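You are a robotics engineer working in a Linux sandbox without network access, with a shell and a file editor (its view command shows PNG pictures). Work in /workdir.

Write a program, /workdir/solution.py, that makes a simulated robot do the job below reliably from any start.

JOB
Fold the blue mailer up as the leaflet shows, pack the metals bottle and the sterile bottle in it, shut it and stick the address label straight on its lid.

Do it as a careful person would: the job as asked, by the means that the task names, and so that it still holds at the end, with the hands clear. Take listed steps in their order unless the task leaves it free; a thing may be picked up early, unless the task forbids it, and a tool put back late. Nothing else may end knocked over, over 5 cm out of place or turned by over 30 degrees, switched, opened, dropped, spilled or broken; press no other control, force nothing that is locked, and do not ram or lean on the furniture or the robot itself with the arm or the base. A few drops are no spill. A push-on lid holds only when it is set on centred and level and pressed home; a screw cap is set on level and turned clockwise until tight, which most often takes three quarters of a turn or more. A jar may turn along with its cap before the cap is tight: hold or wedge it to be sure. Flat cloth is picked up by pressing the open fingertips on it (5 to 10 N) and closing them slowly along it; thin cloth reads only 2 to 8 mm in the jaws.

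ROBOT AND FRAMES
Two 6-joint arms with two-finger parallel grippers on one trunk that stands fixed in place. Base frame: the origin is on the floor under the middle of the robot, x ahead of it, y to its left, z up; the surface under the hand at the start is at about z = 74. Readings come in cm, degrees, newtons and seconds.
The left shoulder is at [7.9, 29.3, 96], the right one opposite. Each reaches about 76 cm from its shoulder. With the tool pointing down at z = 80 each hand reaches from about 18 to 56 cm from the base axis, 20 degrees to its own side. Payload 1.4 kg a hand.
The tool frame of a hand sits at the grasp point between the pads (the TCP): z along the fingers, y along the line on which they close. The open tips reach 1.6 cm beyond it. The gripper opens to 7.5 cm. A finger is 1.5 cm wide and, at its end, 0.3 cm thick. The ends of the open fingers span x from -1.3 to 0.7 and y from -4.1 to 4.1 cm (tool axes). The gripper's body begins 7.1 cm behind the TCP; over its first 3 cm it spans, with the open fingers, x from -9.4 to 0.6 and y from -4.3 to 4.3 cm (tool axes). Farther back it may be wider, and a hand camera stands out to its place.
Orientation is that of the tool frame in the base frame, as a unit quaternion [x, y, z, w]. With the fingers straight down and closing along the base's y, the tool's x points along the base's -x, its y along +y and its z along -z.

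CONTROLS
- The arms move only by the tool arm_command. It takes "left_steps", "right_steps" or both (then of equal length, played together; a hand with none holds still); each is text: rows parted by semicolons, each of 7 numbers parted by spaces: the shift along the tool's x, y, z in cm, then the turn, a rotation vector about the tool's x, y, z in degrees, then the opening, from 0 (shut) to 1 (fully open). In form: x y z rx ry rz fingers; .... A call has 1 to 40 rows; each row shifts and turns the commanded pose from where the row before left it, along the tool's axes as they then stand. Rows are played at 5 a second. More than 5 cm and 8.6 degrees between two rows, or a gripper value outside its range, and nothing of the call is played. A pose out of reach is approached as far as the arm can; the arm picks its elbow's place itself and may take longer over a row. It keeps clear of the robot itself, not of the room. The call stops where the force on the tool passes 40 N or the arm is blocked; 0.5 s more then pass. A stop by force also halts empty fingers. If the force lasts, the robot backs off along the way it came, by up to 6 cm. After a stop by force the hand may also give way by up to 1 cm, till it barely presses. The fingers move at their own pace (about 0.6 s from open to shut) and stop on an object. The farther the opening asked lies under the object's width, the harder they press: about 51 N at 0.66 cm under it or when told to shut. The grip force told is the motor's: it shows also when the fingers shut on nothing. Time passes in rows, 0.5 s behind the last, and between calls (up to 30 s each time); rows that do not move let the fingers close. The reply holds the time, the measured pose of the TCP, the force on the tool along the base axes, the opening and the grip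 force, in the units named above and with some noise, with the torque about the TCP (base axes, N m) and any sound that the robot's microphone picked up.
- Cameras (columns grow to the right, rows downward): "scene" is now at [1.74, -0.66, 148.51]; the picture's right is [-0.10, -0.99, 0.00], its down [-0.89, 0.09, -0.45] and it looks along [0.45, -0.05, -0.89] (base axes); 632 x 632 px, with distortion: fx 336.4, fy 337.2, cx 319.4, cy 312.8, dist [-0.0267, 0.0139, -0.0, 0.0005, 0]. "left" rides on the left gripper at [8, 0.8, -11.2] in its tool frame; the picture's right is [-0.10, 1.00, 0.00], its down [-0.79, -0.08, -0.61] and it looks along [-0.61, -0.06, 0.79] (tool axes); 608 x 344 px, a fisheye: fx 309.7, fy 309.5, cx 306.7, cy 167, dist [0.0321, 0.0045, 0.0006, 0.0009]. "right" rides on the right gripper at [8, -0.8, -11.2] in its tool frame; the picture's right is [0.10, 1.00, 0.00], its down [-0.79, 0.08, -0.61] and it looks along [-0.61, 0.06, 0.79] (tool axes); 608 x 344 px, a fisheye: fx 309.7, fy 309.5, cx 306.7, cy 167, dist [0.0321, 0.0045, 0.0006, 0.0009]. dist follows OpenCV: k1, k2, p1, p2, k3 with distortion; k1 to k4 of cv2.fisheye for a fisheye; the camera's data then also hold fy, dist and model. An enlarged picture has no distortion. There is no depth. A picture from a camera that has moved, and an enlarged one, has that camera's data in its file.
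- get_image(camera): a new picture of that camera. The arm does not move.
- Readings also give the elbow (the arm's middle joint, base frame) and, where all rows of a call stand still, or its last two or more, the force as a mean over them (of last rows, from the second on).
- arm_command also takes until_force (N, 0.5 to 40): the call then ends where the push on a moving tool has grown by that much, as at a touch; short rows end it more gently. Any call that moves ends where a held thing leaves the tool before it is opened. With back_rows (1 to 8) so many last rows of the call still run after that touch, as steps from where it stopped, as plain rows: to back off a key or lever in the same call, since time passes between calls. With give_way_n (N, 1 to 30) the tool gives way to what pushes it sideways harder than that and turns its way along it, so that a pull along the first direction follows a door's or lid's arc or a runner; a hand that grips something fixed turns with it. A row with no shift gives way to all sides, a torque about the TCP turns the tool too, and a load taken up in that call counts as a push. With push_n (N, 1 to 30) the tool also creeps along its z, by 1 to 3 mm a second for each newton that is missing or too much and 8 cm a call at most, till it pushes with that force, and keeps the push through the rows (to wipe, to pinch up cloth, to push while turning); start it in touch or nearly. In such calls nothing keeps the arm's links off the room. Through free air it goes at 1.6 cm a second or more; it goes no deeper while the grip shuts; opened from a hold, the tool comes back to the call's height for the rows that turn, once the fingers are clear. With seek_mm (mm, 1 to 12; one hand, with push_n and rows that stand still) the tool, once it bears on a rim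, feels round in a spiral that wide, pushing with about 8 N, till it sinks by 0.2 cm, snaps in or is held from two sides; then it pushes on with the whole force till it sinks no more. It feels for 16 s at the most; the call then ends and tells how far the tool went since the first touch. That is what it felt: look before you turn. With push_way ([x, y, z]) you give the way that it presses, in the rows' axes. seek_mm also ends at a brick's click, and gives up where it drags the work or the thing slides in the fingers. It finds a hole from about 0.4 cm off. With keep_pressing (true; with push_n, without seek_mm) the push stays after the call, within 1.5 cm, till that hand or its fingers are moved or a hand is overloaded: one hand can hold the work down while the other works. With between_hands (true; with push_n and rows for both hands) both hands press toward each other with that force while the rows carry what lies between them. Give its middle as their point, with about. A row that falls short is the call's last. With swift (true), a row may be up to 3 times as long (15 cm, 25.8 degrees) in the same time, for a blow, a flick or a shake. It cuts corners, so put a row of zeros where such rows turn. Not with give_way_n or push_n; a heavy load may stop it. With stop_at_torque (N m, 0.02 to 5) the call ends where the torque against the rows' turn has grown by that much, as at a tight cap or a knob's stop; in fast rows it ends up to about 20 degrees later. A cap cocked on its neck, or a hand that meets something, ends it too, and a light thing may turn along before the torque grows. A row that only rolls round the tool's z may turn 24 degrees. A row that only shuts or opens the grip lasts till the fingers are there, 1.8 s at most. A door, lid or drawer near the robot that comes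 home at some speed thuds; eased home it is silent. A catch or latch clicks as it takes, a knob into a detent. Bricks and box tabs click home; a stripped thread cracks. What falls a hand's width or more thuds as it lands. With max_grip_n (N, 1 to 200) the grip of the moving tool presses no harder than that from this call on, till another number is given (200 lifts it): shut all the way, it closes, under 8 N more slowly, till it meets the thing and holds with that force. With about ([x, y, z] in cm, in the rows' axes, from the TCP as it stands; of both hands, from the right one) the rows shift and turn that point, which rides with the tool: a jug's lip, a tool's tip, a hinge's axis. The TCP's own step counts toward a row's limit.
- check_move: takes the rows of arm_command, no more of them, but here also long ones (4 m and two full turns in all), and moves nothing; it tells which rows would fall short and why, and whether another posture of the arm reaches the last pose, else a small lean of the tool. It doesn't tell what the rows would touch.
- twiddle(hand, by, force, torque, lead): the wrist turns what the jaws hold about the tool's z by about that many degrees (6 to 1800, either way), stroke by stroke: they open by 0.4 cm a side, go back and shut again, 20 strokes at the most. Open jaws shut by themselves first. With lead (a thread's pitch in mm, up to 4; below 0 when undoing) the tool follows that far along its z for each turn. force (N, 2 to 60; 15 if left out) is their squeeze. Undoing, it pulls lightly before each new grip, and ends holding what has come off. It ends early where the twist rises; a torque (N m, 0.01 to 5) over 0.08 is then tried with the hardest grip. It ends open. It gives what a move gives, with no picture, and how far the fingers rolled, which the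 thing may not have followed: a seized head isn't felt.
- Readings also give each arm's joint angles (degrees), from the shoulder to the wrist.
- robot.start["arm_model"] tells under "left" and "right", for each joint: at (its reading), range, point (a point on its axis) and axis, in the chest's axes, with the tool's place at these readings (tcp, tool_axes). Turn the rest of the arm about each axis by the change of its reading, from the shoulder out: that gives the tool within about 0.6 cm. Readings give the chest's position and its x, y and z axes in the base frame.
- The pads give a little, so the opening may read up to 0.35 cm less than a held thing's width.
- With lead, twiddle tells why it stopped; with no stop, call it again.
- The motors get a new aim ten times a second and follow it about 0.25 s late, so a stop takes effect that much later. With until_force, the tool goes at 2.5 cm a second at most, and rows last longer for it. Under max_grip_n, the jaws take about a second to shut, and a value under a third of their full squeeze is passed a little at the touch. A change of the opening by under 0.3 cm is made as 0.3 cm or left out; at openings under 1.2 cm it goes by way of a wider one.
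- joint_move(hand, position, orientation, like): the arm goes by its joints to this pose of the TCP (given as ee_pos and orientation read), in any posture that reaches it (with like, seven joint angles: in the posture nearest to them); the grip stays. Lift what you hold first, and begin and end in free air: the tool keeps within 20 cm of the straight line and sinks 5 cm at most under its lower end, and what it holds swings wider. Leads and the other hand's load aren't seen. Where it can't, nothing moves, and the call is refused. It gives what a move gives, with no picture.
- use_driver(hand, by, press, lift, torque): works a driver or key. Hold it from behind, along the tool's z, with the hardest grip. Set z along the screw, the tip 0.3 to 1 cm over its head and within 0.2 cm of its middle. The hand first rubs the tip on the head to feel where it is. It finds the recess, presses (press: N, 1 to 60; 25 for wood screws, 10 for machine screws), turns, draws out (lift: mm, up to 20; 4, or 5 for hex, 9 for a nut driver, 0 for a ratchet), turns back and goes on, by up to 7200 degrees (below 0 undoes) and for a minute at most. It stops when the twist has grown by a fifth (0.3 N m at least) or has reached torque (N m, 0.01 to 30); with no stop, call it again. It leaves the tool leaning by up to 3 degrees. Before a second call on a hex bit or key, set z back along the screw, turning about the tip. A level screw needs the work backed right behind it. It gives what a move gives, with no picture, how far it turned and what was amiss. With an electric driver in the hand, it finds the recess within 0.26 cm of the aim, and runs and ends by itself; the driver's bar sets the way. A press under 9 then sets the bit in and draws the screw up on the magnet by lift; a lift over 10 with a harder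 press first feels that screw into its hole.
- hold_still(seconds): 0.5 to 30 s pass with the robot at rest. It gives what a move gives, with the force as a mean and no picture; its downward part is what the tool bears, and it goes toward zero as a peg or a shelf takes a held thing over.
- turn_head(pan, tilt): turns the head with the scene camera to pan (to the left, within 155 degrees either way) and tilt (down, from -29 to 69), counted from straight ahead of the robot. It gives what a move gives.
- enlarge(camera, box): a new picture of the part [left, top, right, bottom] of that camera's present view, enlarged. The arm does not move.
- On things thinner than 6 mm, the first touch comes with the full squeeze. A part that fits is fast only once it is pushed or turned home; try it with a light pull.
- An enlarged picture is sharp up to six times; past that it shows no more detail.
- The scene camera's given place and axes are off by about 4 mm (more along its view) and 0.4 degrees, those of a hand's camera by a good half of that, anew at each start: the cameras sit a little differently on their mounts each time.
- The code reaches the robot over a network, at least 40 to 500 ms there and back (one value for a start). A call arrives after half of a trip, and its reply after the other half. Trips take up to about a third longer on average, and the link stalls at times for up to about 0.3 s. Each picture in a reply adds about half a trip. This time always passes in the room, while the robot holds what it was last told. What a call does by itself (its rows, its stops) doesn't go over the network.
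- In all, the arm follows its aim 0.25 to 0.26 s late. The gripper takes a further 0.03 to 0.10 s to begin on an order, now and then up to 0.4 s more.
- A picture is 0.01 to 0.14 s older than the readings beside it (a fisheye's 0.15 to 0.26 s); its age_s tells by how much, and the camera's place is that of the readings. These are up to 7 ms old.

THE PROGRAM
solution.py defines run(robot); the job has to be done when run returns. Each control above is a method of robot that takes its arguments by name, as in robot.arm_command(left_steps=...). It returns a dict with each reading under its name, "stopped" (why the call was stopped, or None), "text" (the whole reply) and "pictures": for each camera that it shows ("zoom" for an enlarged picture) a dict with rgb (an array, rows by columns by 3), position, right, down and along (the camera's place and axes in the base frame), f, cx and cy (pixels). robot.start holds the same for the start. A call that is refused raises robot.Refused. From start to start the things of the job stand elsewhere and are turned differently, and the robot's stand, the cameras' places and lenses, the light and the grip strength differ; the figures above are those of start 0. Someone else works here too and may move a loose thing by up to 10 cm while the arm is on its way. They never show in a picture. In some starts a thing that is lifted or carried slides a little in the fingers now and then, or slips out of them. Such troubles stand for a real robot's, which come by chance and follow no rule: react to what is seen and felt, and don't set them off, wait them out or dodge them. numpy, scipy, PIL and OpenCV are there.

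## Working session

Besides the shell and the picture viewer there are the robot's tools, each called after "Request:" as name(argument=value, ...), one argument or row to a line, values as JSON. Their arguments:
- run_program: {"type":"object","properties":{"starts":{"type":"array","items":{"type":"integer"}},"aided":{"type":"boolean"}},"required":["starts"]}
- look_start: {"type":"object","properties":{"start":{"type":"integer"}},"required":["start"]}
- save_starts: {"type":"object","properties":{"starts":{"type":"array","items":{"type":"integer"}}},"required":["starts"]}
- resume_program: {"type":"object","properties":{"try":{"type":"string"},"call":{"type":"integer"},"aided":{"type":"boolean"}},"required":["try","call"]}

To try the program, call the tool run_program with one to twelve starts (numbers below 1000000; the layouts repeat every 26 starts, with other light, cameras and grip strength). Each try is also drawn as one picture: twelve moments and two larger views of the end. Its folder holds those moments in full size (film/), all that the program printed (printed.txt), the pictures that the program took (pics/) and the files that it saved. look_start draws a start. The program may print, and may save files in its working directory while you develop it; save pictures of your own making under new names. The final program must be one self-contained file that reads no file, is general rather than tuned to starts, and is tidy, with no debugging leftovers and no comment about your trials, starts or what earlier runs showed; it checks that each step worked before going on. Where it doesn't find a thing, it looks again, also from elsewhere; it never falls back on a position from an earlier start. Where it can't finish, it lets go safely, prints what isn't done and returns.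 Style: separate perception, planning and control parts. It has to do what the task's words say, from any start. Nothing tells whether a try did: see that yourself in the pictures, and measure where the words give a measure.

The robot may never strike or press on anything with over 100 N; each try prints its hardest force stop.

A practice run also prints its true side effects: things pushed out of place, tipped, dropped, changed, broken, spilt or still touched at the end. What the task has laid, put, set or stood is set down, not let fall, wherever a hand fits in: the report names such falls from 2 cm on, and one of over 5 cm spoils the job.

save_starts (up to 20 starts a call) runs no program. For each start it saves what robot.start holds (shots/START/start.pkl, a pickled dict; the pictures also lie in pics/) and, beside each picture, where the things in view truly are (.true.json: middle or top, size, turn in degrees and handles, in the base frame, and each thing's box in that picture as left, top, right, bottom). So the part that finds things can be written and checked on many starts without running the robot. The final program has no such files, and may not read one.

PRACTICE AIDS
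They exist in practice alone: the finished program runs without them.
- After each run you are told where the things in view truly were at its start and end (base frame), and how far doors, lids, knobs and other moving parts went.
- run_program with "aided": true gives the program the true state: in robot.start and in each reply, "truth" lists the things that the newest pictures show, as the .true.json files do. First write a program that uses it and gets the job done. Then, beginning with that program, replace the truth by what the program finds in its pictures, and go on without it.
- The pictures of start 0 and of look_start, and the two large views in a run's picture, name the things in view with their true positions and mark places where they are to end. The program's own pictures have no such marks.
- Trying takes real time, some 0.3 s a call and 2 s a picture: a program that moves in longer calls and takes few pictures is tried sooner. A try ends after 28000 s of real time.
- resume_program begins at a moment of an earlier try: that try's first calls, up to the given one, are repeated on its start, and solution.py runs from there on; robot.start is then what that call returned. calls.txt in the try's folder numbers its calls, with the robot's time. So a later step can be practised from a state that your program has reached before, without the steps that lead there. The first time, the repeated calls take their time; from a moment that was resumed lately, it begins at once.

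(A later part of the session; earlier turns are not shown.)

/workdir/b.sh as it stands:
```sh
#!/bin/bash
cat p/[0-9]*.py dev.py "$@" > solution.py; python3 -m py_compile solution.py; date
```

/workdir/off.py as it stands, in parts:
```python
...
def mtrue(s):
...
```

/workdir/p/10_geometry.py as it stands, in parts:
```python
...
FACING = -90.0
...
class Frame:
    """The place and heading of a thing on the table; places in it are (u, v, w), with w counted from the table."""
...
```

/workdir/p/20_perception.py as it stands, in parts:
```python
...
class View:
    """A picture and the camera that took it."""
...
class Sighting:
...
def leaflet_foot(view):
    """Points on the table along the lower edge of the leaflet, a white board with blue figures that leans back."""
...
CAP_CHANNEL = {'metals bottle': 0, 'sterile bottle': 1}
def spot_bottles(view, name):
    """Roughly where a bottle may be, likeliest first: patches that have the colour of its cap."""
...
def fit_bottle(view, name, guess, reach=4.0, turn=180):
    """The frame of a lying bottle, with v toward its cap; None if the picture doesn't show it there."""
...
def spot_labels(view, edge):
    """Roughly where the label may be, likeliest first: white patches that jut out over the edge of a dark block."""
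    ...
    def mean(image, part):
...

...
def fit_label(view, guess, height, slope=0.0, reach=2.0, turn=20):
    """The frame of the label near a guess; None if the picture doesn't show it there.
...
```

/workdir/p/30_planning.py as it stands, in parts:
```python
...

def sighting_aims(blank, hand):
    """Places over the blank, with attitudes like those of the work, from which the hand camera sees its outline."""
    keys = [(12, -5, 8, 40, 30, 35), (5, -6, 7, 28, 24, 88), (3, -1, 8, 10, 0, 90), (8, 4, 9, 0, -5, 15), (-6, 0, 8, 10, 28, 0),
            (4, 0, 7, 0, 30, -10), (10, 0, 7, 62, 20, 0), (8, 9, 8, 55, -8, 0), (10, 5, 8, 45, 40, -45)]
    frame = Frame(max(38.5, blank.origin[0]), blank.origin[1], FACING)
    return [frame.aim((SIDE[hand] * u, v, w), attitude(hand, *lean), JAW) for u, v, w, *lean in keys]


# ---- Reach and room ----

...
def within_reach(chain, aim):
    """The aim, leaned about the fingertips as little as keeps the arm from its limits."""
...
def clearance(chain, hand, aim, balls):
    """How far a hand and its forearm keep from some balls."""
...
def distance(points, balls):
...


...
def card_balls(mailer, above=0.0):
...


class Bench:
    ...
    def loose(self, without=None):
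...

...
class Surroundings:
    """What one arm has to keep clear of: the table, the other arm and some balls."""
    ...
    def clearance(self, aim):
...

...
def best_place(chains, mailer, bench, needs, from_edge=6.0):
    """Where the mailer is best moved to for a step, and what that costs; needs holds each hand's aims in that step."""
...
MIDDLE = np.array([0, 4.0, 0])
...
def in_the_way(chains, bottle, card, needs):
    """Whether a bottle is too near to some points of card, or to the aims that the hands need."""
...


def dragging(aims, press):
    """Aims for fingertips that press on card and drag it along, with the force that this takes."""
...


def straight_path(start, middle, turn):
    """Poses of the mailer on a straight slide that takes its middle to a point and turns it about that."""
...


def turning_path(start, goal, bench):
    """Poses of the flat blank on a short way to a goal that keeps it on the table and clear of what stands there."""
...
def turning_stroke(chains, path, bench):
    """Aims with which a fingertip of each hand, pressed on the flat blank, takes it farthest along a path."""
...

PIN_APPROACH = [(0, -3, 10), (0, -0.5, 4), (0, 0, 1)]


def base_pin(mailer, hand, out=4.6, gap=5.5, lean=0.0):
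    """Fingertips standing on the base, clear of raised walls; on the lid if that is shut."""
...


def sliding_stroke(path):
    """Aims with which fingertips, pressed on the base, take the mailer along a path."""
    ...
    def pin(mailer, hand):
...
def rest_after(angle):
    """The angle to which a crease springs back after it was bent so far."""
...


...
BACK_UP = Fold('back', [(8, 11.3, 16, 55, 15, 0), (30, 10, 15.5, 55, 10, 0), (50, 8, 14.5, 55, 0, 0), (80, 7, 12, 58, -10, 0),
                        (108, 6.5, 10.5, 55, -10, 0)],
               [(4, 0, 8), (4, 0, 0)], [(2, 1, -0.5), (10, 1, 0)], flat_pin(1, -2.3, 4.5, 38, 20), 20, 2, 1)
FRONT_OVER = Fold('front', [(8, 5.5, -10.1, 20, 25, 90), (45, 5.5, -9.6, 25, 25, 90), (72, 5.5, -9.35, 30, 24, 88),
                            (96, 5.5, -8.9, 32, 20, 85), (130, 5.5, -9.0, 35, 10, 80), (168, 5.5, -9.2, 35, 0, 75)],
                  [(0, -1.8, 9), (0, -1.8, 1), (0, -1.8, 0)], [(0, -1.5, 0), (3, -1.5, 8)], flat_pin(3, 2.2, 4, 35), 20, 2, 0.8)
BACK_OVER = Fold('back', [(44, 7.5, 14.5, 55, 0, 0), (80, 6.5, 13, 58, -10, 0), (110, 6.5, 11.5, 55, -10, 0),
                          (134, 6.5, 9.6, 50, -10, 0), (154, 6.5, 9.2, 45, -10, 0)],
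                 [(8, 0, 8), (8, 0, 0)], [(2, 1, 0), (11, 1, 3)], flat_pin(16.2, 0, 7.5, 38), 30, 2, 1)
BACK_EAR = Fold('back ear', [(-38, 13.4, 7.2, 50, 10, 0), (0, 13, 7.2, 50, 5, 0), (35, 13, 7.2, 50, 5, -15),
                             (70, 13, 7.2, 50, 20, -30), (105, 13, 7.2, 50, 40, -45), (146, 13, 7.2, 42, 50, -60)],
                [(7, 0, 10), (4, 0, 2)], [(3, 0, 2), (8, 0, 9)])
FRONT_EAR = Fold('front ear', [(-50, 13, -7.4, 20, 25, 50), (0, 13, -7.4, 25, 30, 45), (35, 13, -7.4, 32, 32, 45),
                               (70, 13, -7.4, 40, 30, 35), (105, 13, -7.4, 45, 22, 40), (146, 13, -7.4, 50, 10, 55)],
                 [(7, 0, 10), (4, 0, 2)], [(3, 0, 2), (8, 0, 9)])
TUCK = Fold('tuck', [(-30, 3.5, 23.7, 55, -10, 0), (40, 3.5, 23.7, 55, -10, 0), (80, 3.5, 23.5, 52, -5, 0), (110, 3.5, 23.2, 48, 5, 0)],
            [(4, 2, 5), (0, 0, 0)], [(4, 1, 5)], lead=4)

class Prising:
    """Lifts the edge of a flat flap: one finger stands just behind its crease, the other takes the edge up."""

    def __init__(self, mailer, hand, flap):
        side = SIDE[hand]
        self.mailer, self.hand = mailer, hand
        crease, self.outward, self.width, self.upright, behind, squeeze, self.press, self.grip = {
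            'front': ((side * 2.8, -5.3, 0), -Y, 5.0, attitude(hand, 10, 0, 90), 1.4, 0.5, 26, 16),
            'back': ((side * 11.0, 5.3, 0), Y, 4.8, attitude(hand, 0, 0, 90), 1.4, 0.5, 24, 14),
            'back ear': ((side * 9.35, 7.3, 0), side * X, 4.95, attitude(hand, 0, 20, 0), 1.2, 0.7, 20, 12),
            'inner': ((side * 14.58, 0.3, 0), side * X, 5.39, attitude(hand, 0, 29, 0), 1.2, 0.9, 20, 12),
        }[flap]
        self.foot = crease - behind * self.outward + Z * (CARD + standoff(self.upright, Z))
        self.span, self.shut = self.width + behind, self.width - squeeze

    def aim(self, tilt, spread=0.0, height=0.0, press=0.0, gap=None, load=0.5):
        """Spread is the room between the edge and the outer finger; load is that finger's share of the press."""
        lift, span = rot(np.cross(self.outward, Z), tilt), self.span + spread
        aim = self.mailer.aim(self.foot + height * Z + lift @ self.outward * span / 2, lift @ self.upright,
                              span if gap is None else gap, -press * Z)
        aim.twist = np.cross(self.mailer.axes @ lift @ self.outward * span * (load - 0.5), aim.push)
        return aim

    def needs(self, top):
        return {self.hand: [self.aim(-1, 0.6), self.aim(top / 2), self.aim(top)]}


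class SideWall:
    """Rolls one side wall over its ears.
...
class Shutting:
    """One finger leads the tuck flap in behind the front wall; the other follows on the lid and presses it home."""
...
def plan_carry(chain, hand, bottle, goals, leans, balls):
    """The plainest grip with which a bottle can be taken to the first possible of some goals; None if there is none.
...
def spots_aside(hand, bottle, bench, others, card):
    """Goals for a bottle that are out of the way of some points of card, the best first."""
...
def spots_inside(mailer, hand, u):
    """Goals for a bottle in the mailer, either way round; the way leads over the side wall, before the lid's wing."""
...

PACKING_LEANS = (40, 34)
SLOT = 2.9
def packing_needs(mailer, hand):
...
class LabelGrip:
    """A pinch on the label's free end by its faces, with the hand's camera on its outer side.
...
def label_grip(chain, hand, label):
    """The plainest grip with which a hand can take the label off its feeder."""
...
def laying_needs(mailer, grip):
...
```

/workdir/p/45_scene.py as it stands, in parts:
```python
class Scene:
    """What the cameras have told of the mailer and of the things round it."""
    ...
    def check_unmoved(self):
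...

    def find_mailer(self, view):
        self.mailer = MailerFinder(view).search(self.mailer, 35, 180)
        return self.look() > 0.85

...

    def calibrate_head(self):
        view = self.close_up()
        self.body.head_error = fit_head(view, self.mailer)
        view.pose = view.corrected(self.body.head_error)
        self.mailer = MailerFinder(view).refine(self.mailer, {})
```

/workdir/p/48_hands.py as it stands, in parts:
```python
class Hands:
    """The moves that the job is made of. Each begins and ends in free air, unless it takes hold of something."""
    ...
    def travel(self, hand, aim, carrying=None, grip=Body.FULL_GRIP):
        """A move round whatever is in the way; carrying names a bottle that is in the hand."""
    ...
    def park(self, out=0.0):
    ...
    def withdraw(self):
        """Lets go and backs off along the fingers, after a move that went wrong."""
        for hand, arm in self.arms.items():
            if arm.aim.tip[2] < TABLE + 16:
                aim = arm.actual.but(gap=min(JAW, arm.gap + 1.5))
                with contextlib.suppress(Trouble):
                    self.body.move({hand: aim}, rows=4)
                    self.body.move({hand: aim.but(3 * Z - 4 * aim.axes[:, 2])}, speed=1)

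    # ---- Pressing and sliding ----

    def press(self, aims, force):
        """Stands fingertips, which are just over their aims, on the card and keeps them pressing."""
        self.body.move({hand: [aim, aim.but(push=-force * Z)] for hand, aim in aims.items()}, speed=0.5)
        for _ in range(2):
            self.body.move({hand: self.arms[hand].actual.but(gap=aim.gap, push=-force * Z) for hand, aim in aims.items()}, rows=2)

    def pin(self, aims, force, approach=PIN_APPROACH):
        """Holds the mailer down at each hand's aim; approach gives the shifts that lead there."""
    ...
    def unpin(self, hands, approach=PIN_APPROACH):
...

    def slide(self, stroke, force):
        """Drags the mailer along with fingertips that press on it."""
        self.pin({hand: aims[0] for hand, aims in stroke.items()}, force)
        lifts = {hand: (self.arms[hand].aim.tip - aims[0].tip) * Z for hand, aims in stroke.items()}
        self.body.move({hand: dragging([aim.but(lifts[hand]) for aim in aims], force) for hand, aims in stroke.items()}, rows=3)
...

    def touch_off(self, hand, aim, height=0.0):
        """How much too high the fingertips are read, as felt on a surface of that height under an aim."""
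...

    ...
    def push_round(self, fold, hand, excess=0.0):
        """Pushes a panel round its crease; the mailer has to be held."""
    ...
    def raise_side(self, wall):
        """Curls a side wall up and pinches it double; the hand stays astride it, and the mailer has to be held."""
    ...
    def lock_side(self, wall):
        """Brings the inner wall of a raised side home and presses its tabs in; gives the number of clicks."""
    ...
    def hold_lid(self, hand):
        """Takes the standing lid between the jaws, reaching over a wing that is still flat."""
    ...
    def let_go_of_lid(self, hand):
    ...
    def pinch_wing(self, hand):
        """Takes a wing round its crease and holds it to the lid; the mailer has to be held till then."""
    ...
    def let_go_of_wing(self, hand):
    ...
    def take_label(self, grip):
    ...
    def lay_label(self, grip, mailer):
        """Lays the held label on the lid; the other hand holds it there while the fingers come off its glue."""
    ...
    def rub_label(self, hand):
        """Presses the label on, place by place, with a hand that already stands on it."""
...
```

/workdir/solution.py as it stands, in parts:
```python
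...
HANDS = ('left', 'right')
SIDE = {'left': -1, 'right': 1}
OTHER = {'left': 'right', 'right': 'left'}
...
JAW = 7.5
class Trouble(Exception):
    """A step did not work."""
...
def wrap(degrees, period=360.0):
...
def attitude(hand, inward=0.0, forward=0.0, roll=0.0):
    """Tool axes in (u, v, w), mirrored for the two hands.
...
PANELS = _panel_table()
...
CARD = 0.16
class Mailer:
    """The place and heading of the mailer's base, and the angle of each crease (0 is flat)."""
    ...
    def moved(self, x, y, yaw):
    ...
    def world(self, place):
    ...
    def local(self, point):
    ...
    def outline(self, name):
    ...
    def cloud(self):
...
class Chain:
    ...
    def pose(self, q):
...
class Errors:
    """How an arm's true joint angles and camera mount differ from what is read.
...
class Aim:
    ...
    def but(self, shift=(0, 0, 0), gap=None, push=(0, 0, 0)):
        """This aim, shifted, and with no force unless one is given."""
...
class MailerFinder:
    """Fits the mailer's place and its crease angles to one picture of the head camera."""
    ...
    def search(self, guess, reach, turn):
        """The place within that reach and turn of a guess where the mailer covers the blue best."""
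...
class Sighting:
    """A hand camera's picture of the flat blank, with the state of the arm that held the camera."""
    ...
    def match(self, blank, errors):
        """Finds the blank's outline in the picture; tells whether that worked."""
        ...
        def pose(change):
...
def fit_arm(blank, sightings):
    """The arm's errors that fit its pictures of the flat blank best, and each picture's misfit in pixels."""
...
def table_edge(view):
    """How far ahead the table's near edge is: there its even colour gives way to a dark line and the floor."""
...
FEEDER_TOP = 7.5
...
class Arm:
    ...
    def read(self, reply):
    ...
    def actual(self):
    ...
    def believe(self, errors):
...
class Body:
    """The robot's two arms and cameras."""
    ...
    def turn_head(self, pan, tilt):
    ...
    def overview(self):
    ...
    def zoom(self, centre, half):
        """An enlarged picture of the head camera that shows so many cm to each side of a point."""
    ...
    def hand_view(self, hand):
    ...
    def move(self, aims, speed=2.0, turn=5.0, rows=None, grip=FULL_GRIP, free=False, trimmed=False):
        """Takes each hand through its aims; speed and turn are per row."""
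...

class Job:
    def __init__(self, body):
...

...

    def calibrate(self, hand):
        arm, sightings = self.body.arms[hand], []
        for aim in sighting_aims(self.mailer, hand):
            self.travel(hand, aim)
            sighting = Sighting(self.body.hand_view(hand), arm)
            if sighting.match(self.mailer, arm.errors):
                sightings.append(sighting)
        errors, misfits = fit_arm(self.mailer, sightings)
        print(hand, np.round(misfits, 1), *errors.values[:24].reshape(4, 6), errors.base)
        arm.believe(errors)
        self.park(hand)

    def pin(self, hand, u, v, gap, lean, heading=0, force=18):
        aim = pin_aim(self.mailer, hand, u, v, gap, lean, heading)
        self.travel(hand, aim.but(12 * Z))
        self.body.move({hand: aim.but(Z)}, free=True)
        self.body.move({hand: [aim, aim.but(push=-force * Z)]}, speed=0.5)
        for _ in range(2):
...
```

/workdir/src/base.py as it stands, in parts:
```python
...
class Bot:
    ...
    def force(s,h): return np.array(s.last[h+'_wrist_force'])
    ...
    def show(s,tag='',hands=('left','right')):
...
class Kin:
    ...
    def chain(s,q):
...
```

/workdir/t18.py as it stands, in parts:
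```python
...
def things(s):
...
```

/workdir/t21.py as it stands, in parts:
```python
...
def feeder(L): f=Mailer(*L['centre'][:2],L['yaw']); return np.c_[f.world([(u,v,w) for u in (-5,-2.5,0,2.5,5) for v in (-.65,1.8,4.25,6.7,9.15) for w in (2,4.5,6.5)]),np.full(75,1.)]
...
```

```bash
cd /workdir && python3 - <<'E'
s=open('p/48_hands.py').read()
old=s[s.index('    def slide(self'):s.index('    def touch_off')]
new='''    def slide(self, stroke, path, force):
        """Drags the mailer along a path, as far as the stroke goes, with fingertips that press on it."""
        self.pin({hand: aims[0] for hand, aims in stroke.items()}, force)
        lifts = {hand: (self.arms[hand].aim.tip - aims[0].tip) * Z for hand, aims in stroke.items()}
        self.body.move({hand: dragging([aim.but(lifts[hand]) for aim in aims], force) for hand, aims in stroke.items()}, rows=3)
        self.scene.mailer = path[min(map(len, stroke.values())) - 1]
        self.unpin(stroke)

'''
s=s.replace(old,new)
open('p/48_hands.py','w').write(s)
s=open('p/45_scene.py').read()
old=s[s.index('    def find_mailer'):s.index('    def calibrate_head')]
new='''    def find(self, view, name):
        """Looks for a thing in a wide view, and then closely at each place where it may be; tells whether it was found."""
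        if name == 'mailer':
            self.mailer = MailerFinder(view).search(self.mailer, 35, 180)
            return self.look() > 0.85
        if name == 'label':
            fits = (fit_label(self.body.zoom(guess.world((0, 0, FEEDER_TOP)), 12), guess, FEEDER_TOP)
                    for guess in spot_labels(view, self.bench.edge))
        else:
            fits = (fit_bottle(self.body.zoom(guess.origin, 12), name, guess) for guess in spot_bottles(view, name))
        found = next(filter(None, itertools.islice(fits, 3)), None)
        if found and name == 'label':
            self.bench.feeder = found
        elif found:
            self.bench.bottles[name] = found
        return bool(found)

    def survey_bench(self, view):
        self.bench.edge, self.bench.leaflet = table_edge(view), leaflet_foot(view)

'''
s=s.replace(old,new)
open('p/45_scene.py','w').write(s)
E
cat > p/50_job.py <<'E'


# ======================================================================================================
# The job
# ======================================================================================================

BOTTLES = tuple(CAP_CHANNEL)
HEAD_TILT = 62


def both(parts, value):
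    return {f'{hand} {part}': value for hand in HANDS for part in parts}


class Job:
    """The steps in their order. Each is checked with the cameras, and tried again if it didn't work."""

    def __init__(self, body):
        self.body, self.scene = body, Scene(body)
        self.hands, self.bench = Hands(body, self.scene), self.scene.bench
        self.chains = {hand: arm.chain for hand, arm in body.arms.items()}

    @property
    def mailer(self):
        return self.scene.mailer

    @property
    def angles(self):
        return self.scene.mailer.angles

    def expect(self, angles):
        self.scene.mailer = self.mailer.folded(angles)

    def steps(self):
        return {'finding the things': self.survey,
                'laying the blank square': self.lay_out,
                'checking the arms against the blank': self.calibrate,
                'raising the front and back walls': self.raise_walls,
                'turning the ears in': self.fold_ears,
                'rolling the side walls': self.roll_sides,
                'folding the wings and the tuck flap': self.fold_lid_flaps,
                'packing the bottles': self.pack,
                'shutting the lid': self.shut,
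                'sticking the label on': self.stick_label}

    def run(self):
        left = self.steps()
        try:
            for name, step in self.steps().items():
                step()
                del left[name]
        except Trouble as trouble:
            print(f'Stopped because {trouble}. Not done: {", ".join(left)}.')
            self.hands.withdraw()
        with contextlib.suppress(Trouble):
            self.hands.park()

    # ---- What the steps share ----

    def insist(self, fault, work, look, done, passable=None, tries=4):
        """Works and looks till the work is done; after the last try a passable result will do."""
        for _ in range(tries):
            if done():
                return
            try:
                work()
            except Trouble:
                self.hands.withdraw()
            look()
        if not (passable or done)():
            raise Trouble(fault)

    def look(self, ranges=None, guesses=({},)):
        self.hands.rest()
        if self.scene.look(ranges, guesses) < 0.85:
            self.hands.park()
            self.scene.mailer = MailerFinder(self.body.overview()).search(self.mailer, 25, 60)
            if self.scene.look(ranges, guesses) < 0.7:
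                raise Trouble('the mailer does not look as it should')

    def find(self, *names):
        """Looks for things; for those that aren't seen at once, again with the head turned and the arms elsewhere."""
        for out, pan in ((0, 0), (10, 14), (10, -14)):
            self.hands.park(out)
            view = self.body.turn_head(pan, HEAD_TILT)
            names = [name for name in names if not self.scene.find(view, name)]
            if not names:
                break
        if pan:
            self.body.turn_head(0, HEAD_TILT)
        if names:
            raise Trouble(f'the {names[0]} is not to be seen')

    def hand_for(self, thing):
        return 'left' if thing.origin[1] > self.mailer.origin[1] else 'right'

    def set_aside(self, name, card):
        bottle, others = self.bench.bottles[name], self.bench.balls(name)
        balls = np.vstack([others, card_balls(self.mailer, 0.6)])
        hand = self.hand_for(bottle)
        plan = plan_carry(self.chains[hand], hand, bottle, spots_aside(hand, bottle, self.bench, others, card), ASIDE_LEANS, balls)
        if not plan:
            raise Trouble(f'the {name} is out of reach')
        self.hands.carry(name, plan)

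    def clear_away(self, path, needs):
        """Sets aside the bottles that are in the way of the mailer on a path, or of the hands' aims."""
        card = np.vstack([pose.cloud()[::3] for pose in path])
        for name in [name for name, bottle in self.bench.bottles.items() if not is_inside(self.mailer, bottle)]:
            self.insist(f'the {name} is in the way', lambda: self.set_aside(name, card), lambda: self.find(name),
                        lambda: not in_the_way(self.chains, self.bench.bottles[name], card, needs), lambda: True, tries=2)

    def make_room(self, needs, hands=HANDS, from_edge=6.0):
        """Moves the mailer and the bottles as a step needs it, and gives the hand that suits the step best.

        Needs gives the aims of the step for a mailer and a leading hand.
        """
        start = self.mailer
        square = start.moved(*start.origin[:2], FACING) if abs(wrap(start.yaw - FACING)) > 10 else start
        places = {hand: best_place(self.chains, square, self.bench, needs(square, hand), from_edge) for hand in hands}
        hand = min(hands, key=lambda each: places[each][1])
        goal = places[hand][0]
        path = straight_path(start, goal.world(MIDDLE), wrap(goal.yaw - start.yaw))
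        self.clear_away(path, needs(goal, hand))
        if np.abs(goal.pose - start.pose).max() > 1:
            self.hands.slide(sliding_stroke(path), path, 10)
            self.look()
        return hand

    # ---- Getting ready ----

    def survey(self):
        self.hands.park()
        self.scene.survey_bench(self.body.turn_head(0, HEAD_TILT))
        self.find('mailer', 'label', *BOTTLES)

    def lay_out(self):
        """Turns the blank's front wall to the robot, which takes a fingertip of each hand."""
        goal = best_place(self.chains, Mailer(40, 4, FACING), self.bench, {}, FRONT_ON_TABLE)[0]

        def work():
            path = turning_path(self.mailer, goal, self.bench)
            stroke = turning_stroke(self.chains, path, self.bench)
            self.clear_away(path, stroke)
            self.hands.slide(stroke, path, 9)

        def within(turn, shift):
            return lambda: abs(wrap(self.mailer.yaw - FACING)) < turn and np.linalg.norm(self.mailer.origin - goal.origin) < shift

        self.insist('the blank does not turn', work, self.look, within(7, 5), within(20, 12), tries=10)

    def calibrate(self):
        """Finds the head camera's error, and each arm's from its camera's pictures of the flat blank."""
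        self.hands.park()
        self.scene.look()
        self.scene.calibrate_head()
        for hand in HANDS:
            misfits = []
            self.insist(f'the {hand} camera does not find the blank', lambda: misfits.append(self.hands.calibrate(hand)),
                        lambda: (self.hands.park(), self.scene.look()), lambda: min(misfits, default=9) < 1.0,
                        lambda: bool(misfits), tries=3)

    # ---- Folding ----

    def prise(self, flap, creases, hands, tops, enough, least, from_edge=6.0):
        """Lifts a flat flap till its creases keep so much of a bend that a finger gets under it."""
        tops = itertools.chain(tops, itertools.repeat(tops[-1]))

        def work():
            top = next(tops)
            hand = self.make_room(lambda mailer, each: Prising(mailer, each, flap).needs(top), hands, from_edge)
            self.hands.prise(Prising(self.mailer, hand, flap), top)

        def lifted(angle):
            return lambda: sum(self.angles[name] for name in creases) >= angle

        self.insist(f'the {creases[0]} flap does not come up', work, lambda: self.look(dict.fromkeys(creases, (0, 36))),
                    lifted(enough), lifted(least), tries=6)

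    def fold_wall(self, fold, enough, least, from_edge=6.0):
        name, rest = fold.panel, rest_after(fold.keys[-1][0])

        def work():
            hand = self.make_room(fold.needs, HANDS, from_edge)
            other, excess = OTHER[hand], 0.0
            if self.angles[name] < 30 and name == 'front':
                excess = self.hands.touch_off(hand, self.mailer.aim((SIDE[hand] * 5.5, -2, 0), attitude(hand, *fold.keys[0][3:]), 0), CARD)
                self.hands.rest([hand])
            self.hands.pin({other: fold.pin(self.mailer, other)}, fold.force, OPEN_APPROACH)
            self.hands.push_round(fold, hand, excess)
            self.expect({name: max(rest, self.angles[name])})
            self.hands.rest([hand])
            self.hands.unpin([other], OPEN_APPROACH)

        ranges = {name: (0, 110)} | ({'lid': (-18, 30)} if name == 'back' else {})
        self.insist(f'the {name} wall does not stay up', work, lambda: self.look(ranges),
                    lambda: self.angles[name] >= enough, lambda: self.angles[name] >= least)

    def raise_walls(self):
        self.prise('front', ['front'], HANDS, (25, 37), 13, 9, FRONT_ON_TABLE)
        if self.angles['back'] < 15:
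            hand = self.make_room(lambda mailer, each: {each: Prising(mailer, each, 'back ear').needs(34)[each]
                                                        + Prising(mailer, each, 'back').needs(49)[each]})
            self.prise('back ear', [f'{hand} back ear'], [hand], (34,), 10, 7)
            self.prise('back', ['back'], [hand], (49,), 15, 10)
        self.fold_wall(BACK_UP, 38, 30)
        self.fold_wall(FRONT_OVER, 84, 76)
        self.fold_wall(BACK_OVER, 84, 76)

    def fold_ears(self):
        for hand in HANDS:
            self.fold_ears_of(hand)

    def fold_ears_of(self, hand):
        other, ears = OTHER[hand], {fold.name(hand): fold for fold in (BACK_EAR, FRONT_EAR)}

        def below(angle):
            return [name for name in ears if self.angles[name] < angle]

        def needs(mailer, _):
            return {hand: [aim for name in below(72) for aim in ears[name].needs(mailer, hand)[hand]], other: [base_pin(mailer, other)]}

        def work():
            self.make_room(needs, [hand])
            self.hands.pin({other: base_pin(self.mailer, other)}, 24)
            for name in below(72):
                self.hands.push_round(ears[name], hand)
                self.expect({name: 82})
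            self.hands.unpin([other])

        ranges = dict.fromkeys(ears, (-30, 102)) | dict.fromkeys(('front', 'back'), (70, 100))
        self.insist(f'the {hand} ears do not stay in', work, lambda: self.look(ranges), lambda: not below(72), lambda: not below(55))

    def roll_sides(self):
        for hand in HANDS:
            self.roll_side(hand)

    def roll_side(self, hand):
        other, creases = OTHER[hand], [f'{hand} {part}' for part in ('inner', 'top', 'outer')]
        locked, sprung, flat = (dict(zip(creases, angles)) for angles in ((87, 92, 90), (45, 40, 45), (10, 5, 0)))
        ears = {f'{hand} front ear': 90, f'{hand} back ear': 90}

        def work():
            self.prise('inner', creases[:2], [hand], (32,), 8, 6)
            self.make_room(lambda mailer, _: SideWall(mailer, hand).needs(), [hand])
            wall = SideWall(self.mailer, hand)
            self.hands.pin({other: base_pin(self.mailer, other)}, 24)
            self.hands.raise_side(wall)
            self.expect(dict(zip(creases, (65, 70, 90))))
            self.hands.unpin([other])
            self.hands.lock_side(wall)

        def done():
            return self.angles[creases[2]] > 78 and sum(self.angles[name] for name in creases) > 245

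        self.insist(f'the {hand} wall does not lock', work,
                    lambda: self.look({creases[2]: (0, 96)}, [locked | ears, sprung, flat]), done)

    def fold_lid_flaps(self):
        wings = {hand: f'{hand} wing' for hand in HANDS}

        def work():
            hand = self.make_room(lid_flap_needs)
            other, hands = OTHER[hand], self.hands
            flat = self.angles[wings[other]] < 30
            if flat:
                hands.hold_lid(other)
            else:
                hands.pin({hand: base_pin(self.mailer, hand, 2, 0)}, 20)
                hands.pinch_wing(other)
                hands.unpin([hand])
            if self.angles['tuck'] < 50:
                hands.push_round(TUCK, hand)
                self.expect({'tuck': 60})
            hands.pinch_wing(hand)
            if flat:
                hands.let_go_of_lid(other)
                hands.pinch_wing(other)
            for each in (other, hand):
                hands.let_go_of_wing(each)
            self.expect(both(['wing'], 95))

        def folded(wing, tuck):
            return lambda: min(self.angles[name] for name in wings.values()) >= wing and self.angles['tuck'] >= tuck

        self.insist("the lid's flaps do not stay in", work, lambda: self.look(LID_RANGES), folded(85, 50), folded(75, 35), tries=3)

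    # ---- Packing, shutting and labelling ----

    def pack(self):
        self.find(*BOTTLES)
        hands = {self.hand_for(bottle) for bottle in self.bench.bottles.values()}

        def needs(mailer, hand):
            return {each: aims + packing_needs(mailer, each) * (each in hands) for each, aims in Shutting(mailer, hand).needs().items()}

        self.make_room(needs)
        for name in sorted(BOTTLES, key=lambda name: np.linalg.norm(self.bench.bottles[name].origin - self.mailer.origin)):
            self.insist(f'the {name} is not in the mailer', lambda: self.pack_bottle(name), lambda: (self.find(*BOTTLES), self.scene.look()),
                        lambda: is_inside(self.mailer, self.bench.bottles[name]), tries=5)

    def pack_bottle(self, name):
        bottle, others = self.bench.bottles[name], self.bench.loose(name)
        hand = self.hand_for(bottle)
        slot = max((-SIDE[hand] * SLOT, SIDE[hand] * SLOT), key=lambda u: min(6, distance([self.mailer.world((u, 0, 1.5))], others)))
        plan = plan_carry(self.chains[hand], hand, bottle, spots_inside(self.mailer, hand, slot), PACKING_LEANS,
                          np.vstack([self.bench.balls(name), card_balls(self.mailer, 0.6)]))
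        if plan:
            self.hands.carry(name, plan)
        else:
            self.set_aside(name, self.mailer.cloud())

    def shut(self):
        shut = {'lid': 90, 'tuck': 90, 'back': 90} | both(['wing'], 92)

        def work():
            hand = self.make_room(lambda mailer, each: Shutting(mailer, each).needs())
            self.hands.shut(Shutting(self.mailer, hand))
            self.expect(shut)

        def look():
            self.look({'lid': (0, 92)}, [shut, shut | {'lid': 45, 'tuck': 65}])
            if self.angles['lid'] < 80:
                self.look(LID_RANGES | {'lid': (-18, 80)})

        self.insist('the lid does not stay shut', work, look, lambda: self.angles['lid'] >= 85)

    def stick_label(self):
        self.find('label')
        hand = self.hand_for(self.bench.feeder)
        taking = label_grip(self.chains[hand], hand, self.bench.feeder)
        laying = LabelGrip(hand, taking.heading, 22)
        self.make_room(lambda mailer, _: laying_needs(mailer, laying), [hand])
        self.hands.take_label(taking)
        self.hands.travel(hand, laying.laying(self.mailer)[0])
        self.hands.lay_label(laying, self.mailer)
        self.hands.rest([hand])
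        self.hands.rub_label(OTHER[hand])


def run(robot):
    Job(Body(robot)).run()
E
python3 - <<'E'
s=open('/workdir/p/30_planning.py').read()
s=s.replace('''PIN_APPROACH = [(0, -3, 10), (0, -0.5, 4), (0, 0, 1)]
''','''PIN_APPROACH = [(0, -3, 10), (0, -0.5, 4), (0, 0, 1)]
OPEN_APPROACH = [(4, -1, 11), (0, 0, 1)]
''')
s=s.replace('''class Prising:''','''FRONT_ON_TABLE = 11.9


class Prising:''')
s=s.replace('''PACKING_LEANS = (40, 34)''','''def is_inside(mailer, bottle):
    u, v, _ = mailer.local(bottle.origin)
    return mailer.angles['front'] > 70 and abs(u) < 8 and abs(v) < 4


ASIDE_LEANS = (15, 0, 30, 45)
PACKING_LEANS = (40, 34)''')
open('/workdir/p/30_planning.py','w').write(s)
s=open('/workdir/p/50_job.py').read()
s=s.replace('''class Job:''','''LID_RANGES = {'lid': (-18, 42), 'tuck': (-18, 110)} | both(['wing'], (-30, 110))


class Job:''',1)
open('/workdir/p/50_job.py','w').write(s)
s=open('/workdir/p/48_hands.py').read()
s=s.replace('''    # ---- Pressing and sliding ----
''','''    def calibrate(self, hand):
        """Learns an arm's errors from its camera's pictures of the flat blank; gives their misfit in pixels."""
        arm, blank, sightings = self.arms[hand], self.scene.mailer, []
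        for aim in sighting_aims(arm.chain, hand, blank, self.scene.bench.balls()):
            self.travel(hand, aim)
            sighting = Sighting(self.body.hand_view(hand), arm)
            if sighting.match(blank, arm.errors):
                sightings.append(sighting)
        self.scene.check_unmoved()
        if len(sightings) < 5:
            raise Trouble('too few pictures show the blank')
        errors, misfits = fit_arm(blank, sightings)
        arm.believe(errors)
        return np.mean(misfits)

    # ---- Pressing and sliding ----
''')
open('/workdir/p/48_hands.py','w').write(s)
s=open('/workdir/p/30_planning.py').read()
old=s[s.index('def sighting_aims'):s.index('# ---- Reach and room')]
new='''def sighting_aims(chain, hand, blank, balls):
    """Places over the blank, with attitudes like those of the work, from which the hand camera sees its outline."""
    keys = [(12, -5, 8, 40, 30, 35), (5, -6, 7, 28, 24, 88), (3, -1, 8, 10, 0, 90), (8, 4, 9, 0, -5, 15), (-6, 0, 8, 10, 28, 0),
            (4, 0, 7, 0, 30, -10), (10, 0, 7, 62, 20, 0), (8, 9, 8, 55, -8, 0), (10, 5, 8, 45, 40, -45)]
    frame = Frame(max(38.5, blank.origin[0]), blank.origin[1], FACING)
    for u, v, w, *lean in keys:
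        aims = (within_reach(chain, frame.aim((SIDE[hand] * u, v, w + rise), attitude(hand, *lean), JAW)) for rise in (0, 3, 6))
        yield from itertools.islice((aim for aim in aims if clearance(chain, hand, aim, balls) > 3.5), 1)


'''
s=s.replace(old,new)
open('/workdir/p/30_planning.py','w').write(s)
E
cat > dev.py <<'E'


# ---- dev harness ----
import re,pickle,json,time,traceback
np.set_printoptions(precision=1,suppress=True,linewidth=190)
NAMES={'front wall':'front','back wall':'back','lid':'lid','tuck flap':'tuck'}
for _h in HANDS: NAMES|={_h+' front ear':_h+' front ear',_h+' back ear':_h+' back ear',_h+' outer wall':_h+' outer',_h+' wall top':_h+' top',_h+' inner wall':_h+' inner',_h+' lid wing':_h+' wing'}
ab=lambda k:''.join(w[0] for w in k.split()).upper() if ' ' in k else k
LOG=[]
def log(*a):
    LOG.append(' '.join(map(str,a)))
    with open('log.txt','a') as f: f.write(LOG[-1]+'\n')
    if LOUD: print(LOG[-1])
LOUD=False; DETAIL=()
class DevBody(Body):
    chk=False
    def __init__(s,robot,n=0):
        Body.__init__(s,robot); s.truth={}; s.n=n; s.note(robot.start)
    def note(s,r):
        for t in r.get('truth',[]): t['n']=s.n; s.truth[t['name'].replace('blue mailer ','')]=t
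        T=s.truth
        if T.get('blue mailer',{}).get('n')!=s.n and all(T.get(k,{}).get('n')==s.n and T[k]['now']>80 for k in ('left wall top','right wall top')):
            l,r=(np.array(T[k]['centre']) for k in ('left wall top','right wall top')); T['blue mailer']=dict(centre=((l+r)/2).round(1).tolist(),yaw=round(np.degrees(np.arctan2(*(r-l)[1::-1]))),tilt=0,n=s.n)
    def call(s,c,**a):
        if c=='arm_command' and s.chk:
            t=s.robot.check_move(**{k:v for k,v in a.items() if k.endswith('steps')})['text']; s.n+=1
            if 'fall short' in t: log('  SHORT',s.n,re.sub(r'row [\d, ]+ \(','(',t)[:150])
        s.n+=1; r=Body.call(s,c,**a); s.note(r)
        if r.get('stopped'): log('  STOP',s.n,r['stopped'][:110])
        h=[l for l in r.get('text','').split('\n') if l.startswith('heard')]
        if h: log('  SOUND',s.n,h[0][:100])
        if c=='arm_command' and any(f.name in DETAIL for f in traceback.extract_stack()): s.job.note()
        return r
    def reset(s,h):
        a=s.arms[h]; log('  RESET',s.n,h,(a.command-a.q-a.band).round(1)); Body.reset(s,h)
    def true(s):
        m=s.truth.get('blue mailer')
        return m and Mailer(*m['centre'][:2],m['yaw'],{NAMES[k]:t['now'] for k,t in s.truth.items() if k in NAMES})
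_look=Scene.look
def dev_look(s,ranges=None,guesses=({},)):
    g=s.mailer; ov=_look(s,ranges,guesses); b=s.body; T=b.true(); m=s.mailer; ranges=ranges or {}
    stale={NAMES[k] for k,t in b.truth.items() if k in NAMES and t['n']!=b.n}
    pickle.dump(dict(pic={k:v for k,v in b.reply['pictures']['zoom'].items()},he=b.head_error,guess=(*g.origin[:2],g.yaw,g.angles),ranges=ranges,guesses=guesses,true=T and (*T.origin[:2],T.yaw,T.angles),stale=stale),open('look%04d.pkl'%b.n,'wb'))
    if T: log(' look#%d (%.1f %.1f %.0f)d%s%+.0f ov%.2f'%(b.n,*m.origin[:2],wrap(m.yaw),(m.origin-T.origin)[:2].round(1),wrap(m.yaw-T.yaw),ov),' '.join('%s=%.0f%s%s'%(ab(k),T.angles[k],'?'*(k in stale),'(%.0f)'%m.angles[k] if abs(m.angles[k]-T.angles[k])>4 else '') for k in PANELS if abs(m.angles[k]-T.angles[k])>8 and k not in stale or (k in ranges and max(abs(T.angles[k]),abs(m.angles[k]))>1.5)))
    else: log(' look#%d (%.1f %.1f %.0f) ov%.2f'%(b.n,*m.origin[:2],wrap(m.yaw),ov),' '.join('%s=%.0f'%(ab(k),m.angles[k]) for k in ranges))
    b.job.save(); return ov
Scene.look=dev_look
_find=Scene.find
def dev_find(s,view,name):
    ok=_find(s,view,name)
    if name!='mailer':
        f=s.bench.feeder if name=='label' else s.bench.bottles.get(name); t=s.body.truth.get('address label' if name=='label' else name)
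        log(' find#%d'%s.body.n,name[:7],f.pose.round() if ok else 'NOT FOUND',*(('d',f.origin[:2]-t['centre'][:2],round(wrap(f.yaw-t['yaw']))) if ok and t else ()))
        s.body.job.save()
    return ok
Scene.find=dev_find
def _traced(cls,name,show):
    f=getattr(cls,name)
    def g(s,*a,**k):
        n=s.body.n
        try: r=f(s,*a,**k)
        except Trouble as e: log('  !%s#%d-%d: %s'%(name,n,s.body.n,str(e)[:80])); raise
        if show: log(' %s#%d-%d'%(name,n,s.body.n),show(s,r,*a))
        return r
    setattr(cls,name,g)
for _n,_f in dict(calibrate=lambda s,r,h:'%s %.2f %s %s'%(h,r,s.arms[h].errors.offset,s.arms[h].errors.base),slide=lambda s,r,st,p,f:'%d/%d -> %s'%(len(next(iter(st.values()))),len(p),s.scene.mailer.pose.round()),
    prise=lambda s,r,p,t:'%s %d'%(p.hand,t),push_round=lambda s,r,f,h,e=0:'%s %s %.1f'%(h,f.panel,e),lock_side=lambda s,r,w:'%s clicks %d'%(w.hand,r),
    carry=lambda s,r,n,p:'%s %s %s -> %s'%(n[:7],p.hand,p.grip,p.goal.pose.round()),shut=lambda s,r,p:p.hand,pin=None,raise_side=None,pinch_wing=None,hold_lid=None,take_label=lambda s,r,g:(g.heading,g.pitch),lay_label=None,touch_off=None).items(): _traced(Hands,_n,_f)
for _n in ('set_aside','make_room'): _traced(Job,_n,None)
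_route=Surroundings.route
def dev_route(s,a,b,wanted=2.5):
    r,lack=_route(s,a,b,wanted); c=s.clearance(b)
    if lack>.3 or c<.3: log('  LACK',s.hand,round(lack,1),b.tip.round(),round(s.clearance(a),1),round(c,1))
    return r,lack
Surroundings.route=dev_route
class DevJob(Job):
    on=()
    def __init__(s,b): Job.__init__(s,b); b.job=s
    def save(s):
        b=s.body; m=s.mailer; B=s.bench
        json.dump(dict(E={h:a.errors.values.tolist() for h,a in b.arms.items()},bands={h:[a.bands[1].tolist(),a.bands[-1].tolist()] for h,a in b.arms.items()},he=b.head_error.tolist(),m=[*m.origin[:2],m.yaw,m.angles],
            edge=B.edge,leaflet=B.leaflet.tolist(),feeder=B.feeder and B.feeder.pose.tolist(),bottles={k:v.pose.tolist() for k,v in B.bottles.items()},gap={h:a.aim.gap for h,a in b.arms.items()},n=b.n),open('state%04d.json'%b.n,'w'),default=float)
    def load(s,S):
        b=s.body; B=s.bench; b.head_error=np.array(S['he']); s.scene.mailer=Mailer(*S['m'])
        B.edge=S['edge']; B.leaflet=np.reshape(S['leaflet'],(-1,3)); B.feeder=S['feeder'] and Frame(*S['feeder']); B.bottles={k:Frame(*v) for k,v in S['bottles'].items()}
        for h,a in b.arms.items(): a.believe(Errors(S['E'][h])); a.bands={1:np.array(S['bands'][h][0]),-1:np.array(S['bands'][h][1])}; Body.reset(b,h)
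        b.turn_head(0,62)
    def note(s,t=''):
        m=s.mailer; b=s.body; T=b.true(); st=[f.name for f in traceback.extract_stack() if f.name in DETAIL]
        log('   %d'%b.n,t,*['%s%s%.1f F%s'%(h[0].upper(),m.local(a.actual.tip).round(1),a.gap,(a.force@m.axes).round(0)) for h,a in b.arms.items() if a.actual.tip[2]<90],
            *(['|',m.local(T.origin)[:2].round(1),round(wrap(T.yaw-m.yaw)),*['%s=%.0f%s'%(ab(NAMES[k]),t['now'],'?'*(t['n']!=b.n)) for k,t in sorted(b.truth.items()) if k in NAMES and abs(t['now'])>1.5 and any(o in NAMES[k] for o in s.on)]] if T else []))
    def play(s,first=0,last=99):
        for i,(name,step) in enumerate(s.steps().items()):
            if first<=i<=last:
                t0=time.process_time(); n=s.body.n; log('==',i,name)
                try: step()
                except Trouble as e: print('GAVE UP',i,name,'#%d'%s.body.n,e); log('GAVE UP',e); s.hands.withdraw(); break
                except Exception: print(traceback.format_exc()[-900:]); break
                s.save(); log('   done #%d t%.0f cpu%.0f'%(s.body.n,s.body.reply.get('time',0),time.process_time()-t0))
        else: print('THROUGH #%d'%s.body.n)
def begin(robot,S=None):
    j=DevJob(DevBody(robot,S['n'] if S else 0))
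    if S: j.load(S)
    return j
E
sed -n '/^def near/,$p' p_old/dev_v1.py > devtools.py
cat > r.sh <<'E'
#!/bin/bash
# r.sh first last [run call] [python lines run before play]
S=None; [ -n "$3" ] && S=$(sed 's/null/None/g' $(ls -d runs/$3*|head -1)/state$(printf %04d $4).json)
printf 'S=%s\ndef run(robot):\n    global LOUD,DETAIL\n    j=begin(robot,S); b=j.body\n    %s\n    j.play(%s,%s)\n' "$S" "${5:-pass}" $1 $2 > exp/_r.py; ./b.sh exp/_r.py
E
chmod +x r.sh; ./r.sh 0 2; python3 -c "import solution"; python3 -m pyflakes solution.py 2>/dev/null | head
```

```text
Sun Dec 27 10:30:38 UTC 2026
```

```bash
cd /workdir && cat > t25.py <<'E'
exec(open('t18.py').read().split('def lax')[0])
import sys
BOX={'back':89,'front':88,'tuck':60,'left wing':95,'right wing':95}|both(['outer','front ear','back ear'],90)|both(['top'],92)|both(['inner'],87)
class FB:
    arms={h:type('A',(),dict(chain=CH[h])) for h in HANDS}
for s in map(int,sys.argv[1:]):
    T=things(s); S=pickle.load(open(f'shots/{s}/start.pkl','rb')); v=View(S['pictures']['scene']); t0=time.time()
    j=Job(FB()); B=j.bench; B.edge=table_edge(v); B.leaflet=leaflet_foot(v); fr=lambda k:Frame(*T[k]['centre'][:2],T[k]['yaw'])
    B.feeder=fr('address label'); B.bottles={k:fr(k) for k in BOTTLES}; j.scene.mailer=mtrue(s); out=[]
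    def slide(st,path,f): n=min(map(len,st.values())); j.scene.mailer=path[n-1]; out.append('slide%d/%d%s'%(n,len(path),j.mailer.pose.round().astype(int)))
    def carry(n,p): B.bottles[n]=p.goal; out.append('%s%s>%s'%(n[:3],p.grip,p.goal.pose.round().astype(int)))
    j.hands.slide=slide; j.hands.carry=carry; j.hands.withdraw=lambda:out.append('TROUBLE'); j.look=lambda *a:None; j.find=lambda *a:None; j.scene.look=lambda *a:None
    try:
        j.lay_out(); out.append('| sight%s'%[len(list(sighting_aims(CH[h],h,j.mailer,B.balls()))) for h in HANDS])
        j.expect(BOX); j.pack()
    except Trouble as e: out.append(str(e))
    print(s,'e%.0f'%B.edge,*out,'%.0fs'%(time.time()-t0))
E
(python3 t25.py $(seq 0 12) > /tmp/a.txt 2>&1 & python3 t25.py $(seq 13 25) > /tmp/b.txt 2>&1; wait); cat /tmp/a.txt /tmp/b.txt
```

```text
0 e29 ste(15, 0, 0, 0)>[ 45  52 -90] slide16/19[ 41   1 246] slide4/4[ 42   0 270] | sight[9, 9] met(15, 180, 0, 0)>[39 44 90] met(15, 180, 0, 0)>[39 44 90] met(15, 180, 0, 0)>[39 44 90] met(15, 180, 0, 0)>[39 44 90] met(15, 180, 0, 0)>[39 44 90] the metals bottle is not in the mailer 4s
1 e34 slide4/4[ 47  -4 -90] | sight[9, 9] ste(40, 0, -15, -24)>[ 47  -7 -90] met(40, 0, 0, 0)>[ 47  -1 -90] 1s
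2 e19 met(15, 0, 0, 0)>[ 45  52 -90] ste(15, 0, 0, 0)>[ 33  52 -60] slide11/11[ 40   4 -90] | sight[9, 9] met(40, 0, -15, 0)>[ 40   1 -90] ste(40, 0, 15, 0)>[ 40   7 -90] 1s
3 e20 met(15, 0, 0, 0)>[ 45  52 -90] slide15/23[ 42   4 206] slide9/9[ 40   4 270] | sight[9, 9] ste(15, 180, 0, 0)>[33 52 90] ste(15, 180, 0, 0)>[33 52 90] ste(15, 180, 0, 0)>[33 52 90] ste(15, 180, 0, 0)>[33 52 90] ste(15, 180, 0, 0)>[33 52 90] the sterile bottle is not in the mailer 4s
4 e25 slide6/6[ 40   4 -90] | sight[9, 9] met(40, 0, 0, 0)>[ 40   1 -90] ste(40, 0, 0, 0)>[ 40   7 -90] 1s
5 e25 met(45, 180, 30, 0)>[45 52 90] ste(15, 180, 0, 0)>[33 52 90] slide15/15[ 40   4 -90] | sight[9, 9] met(15, 180, 0, 0)>[45 52 90] met(15, 180, 0, 0)>[45 52 90] met(15, 180, 0, 0)>[45 52 90] met(15, 180, 0, 0)>[45 52 90] met(15, 180, 0, 0)>[45 52 90] the metals bottle is not in the mailer 4s
6 e30 met(15, 0, 0, 0)>[ 43  52 -90] slide6/6[ 43   4 -90] | sight[9, 9] ste(40, 0, 0, 0)>[ 43   1 -90] met(40, 0, 0, 0)>[ 43   7 -90] 1s
7 e24 slide8/8[ 40   4 -90] | sight[9, 9] ste(40, 0, 0, 0)>[ 40   1 -90] met(40, 0, 0, 0)>[ 40   7 -90] 1s
8 e30 slide4/4[ 42   0 -90] | sight[9, 9] ste(40, 0, 15, 0)>[ 42  -3 -90] met(40, 0, 0, 0)>[ 42   3 -90] 1s
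9 e30 slide17/23[ 41   4 226] ste(15, 0, 0, 0)>[ 43  52 -90] slide7/7[ 43   0 270] | sight[9, 9] met(40, 0, 0, 0)>[ 43  -3 270] ste(40, 0, 0, 0)>[ 43   3 270] 3s
10 e30 ste(15, 0, 0, 0)>[ 43  52 -90] slide9/9[ 42   2 -90] | sight[9, 9] met(15, 180, 0, 0)>[55 48 90] met(30, 180, 0, 0)>[55 52 90] met(30, 180, 0, 0)>[55 52 90] met(30, 180, 0, 0)>[55 52 90] met(30, 180, 0, 0)>[55 52 90] the metals bottle is not in the mailer 3s
11 e30 slide10/10[ 42   4 -90] | sight[9, 9] met(40, 0, 15, 0)>[ 42   1 -90] ste(40, 0, 30, 24)>[ 42   7 -90] 2s
12 e20 slide6/6[ 34   0 -90] | sight[8, 9] slide4/4[ 39   0 -90] met(15, 0, 0, 0)>[ 45  52 -90] met(15, 0, 0, 0)>[ 45  52 -90] met(15, 0, 0, 0)>[ 45  52 -90] met(15, 0, 0, 0)>[ 45  52 -90] met(15, 0, 0, 0)>[ 45  52 -90] the metals bottle is not in the mailer 3s
13 e24 met(15, 0, 0, 0)>[ 45  52 -90] ste(15, 180, 0, 0)>[33 52 90] slide8/8[ 40   4 -90] | sight[9, 9] met(40, 0, -15, 0)>[ 40   1 -90] ste(15, 180, 0, 0)>[45 52 90] ste(15, 180, 0, 0)>[45 52 90] ste(15, 180, 0, 0)>[45 52 90] ste(15, 180, 0, 0)>[45 52 90] ste(15, 180, 0, 0)>[45 52 90] the sterile bottle is not in the mailer 3s
14 e21 met(15, 0, 0, 0)>[ 45  52 -90] ste(0, 0, 0, 0)>[ 33  52 -90] slide9/9[ 40   4 -90] | sight[9, 9] met(40, 0, -15, 0)>[ 40   1 -90] ste(0, 0, 0, 0)>[ 45  52 -90] ste(40, 0, 0, 0)>[ 40   7 -90] 1s
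15 e20 slide13/13[ 40   4 -90] | sight[9, 9] ste(40, 0, 0, -24)>[ 40   1 -90] met(15, 180, 0, 0)>[45 52 90] met(15, 180, 0, 0)>[45 52 90] met(15, 180, 0, 0)>[45 52 90] met(15, 180, 0, 0)>[45 52 90] met(15, 180, 0, 0)>[45 52 90] the metals bottle is not in the mailer 4s
16 e24 slide5/5[ 40   4 -90] | sight[9, 9] ste(15, 180, 0, 0)>[45 52 90] ste(15, 180, 0, 0)>[45 52 90] ste(15, 180, 0, 0)>[45 52 90] ste(15, 180, 0, 0)>[45 52 90] ste(15, 180, 0, 0)>[45 52 90] the sterile bottle is not in the mailer 3s
17 e19 slide4/4[ 35  -2 -90] | sight[9, 9] slide4/4[ 39  -2 -90] met(15, 0, 0, 0)>[ 45  52 -90] met(15, 0, 0, 0)>[ 45  52 -90] met(15, 0, 0, 0)>[ 45  52 -90] met(15, 0, 0, 0)>[ 45  52 -90] met(15, 0, 0, 0)>[ 45  52 -90] the metals bottle is not in the mailer 2s
18 e26 slide15/15[ 40   4 270] | sight[9, 9] met(40, 0, 0, 0)>[ 40   1 270] ste(40, 0, 0, 0)>[ 40   7 270] 2s
19 e25 | sight[9, 9] slide3/3[ 39   2 -90] ste(15, 0, 0, 0)>[ 45  52 -90] ste(15, 0, 0, 0)>[ 45  52 -90] ste(15, 0, 0, 0)>[ 45  52 -90] ste(15, 0, 0, 0)>[ 45  52 -90] ste(15, 0, 0, 0)>[ 45  52 -90] the sterile bottle is not in the mailer 2s
20 e25 | sight[9, 9] slide2/2[ 39   6 -92] met(15, 180, 0, 0)>[45 52 90] met(15, 180, 0, 0)>[45 52 90] met(15, 180, 0, 0)>[45 52 90] met(15, 180, 0, 0)>[45 52 90] met(15, 180, 0, 0)>[45 52 90] the metals bottle is not in the mailer 2s
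21 e30 ste(30, 0, 0, 0)>[ 46  52 -90] slide5/5[ 42  -8 -90] | sight[9, 9] met(15, 180, 0, 0)>[40 44 90] met(15, 180, 0, 0)>[40 44 90] met(15, 180, 0, 0)>[40 44 90] met(15, 180, 0, 0)>[40 44 90] met(15, 180, 0, 0)>[40 44 90] the metals bottle is not in the mailer 3s
22 e24 slide11/11[ 39   4 -90] | sight[9, 9] met(15, 0, 0, 0)>[ 45  52 -90] met(15, 0, 0, 0)>[ 45  52 -90] met(15, 0, 0, 0)>[ 45  52 -90] met(15, 0, 0, 0)>[ 45  52 -90] met(15, 0, 0, 0)>[ 45  52 -90] the metals bottle is not in the mailer 3s
23 e30 slide14/19[ 46   3 230] slide6/6[ 43   4 270] | sight[9, 9] met(40, 0, 0, 0)>[ 43   1 270] ste(15, 180, 0, 0)>[43 52 90] ste(15, 180, 0, 0)>[43 52 90] ste(15, 180, 0, 0)>[43 52 90] ste(15, 180, 0, 0)>[43 52 90] ste(15, 180, 0, 0)>[43 52 90] the sterile bottle is not in the mailer 4s
24 e36 slide7/7[ 48   4 -90] | sight[9, 9] slide3/3[ 46   4 -90] met(15, 180, 0, 0)>[43 52 90] met(15, 180, 0, 0)>[43 52 90] met(15, 180, 0, 0)>[43 52 90] met(15, 180, 0, 0)>[43 52 90] met(15, 180, 0, 0)>[43 52 90] the metals bottle is not in the mailer 2s
25 e25 slide8/8[ 40   4 -90] | sight[9, 9] ste(15, 180, 0, 0)>[45 52 90] ste(15, 180, 0, 0)>[45 52 90] ste(15, 180, 0, 0)>[45 52 90] ste(15, 180, 0, 0)>[45 52 90] ste(15, 180, 0, 0)>[45 52 90] the sterile bottle is not in the mailer 3s
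```

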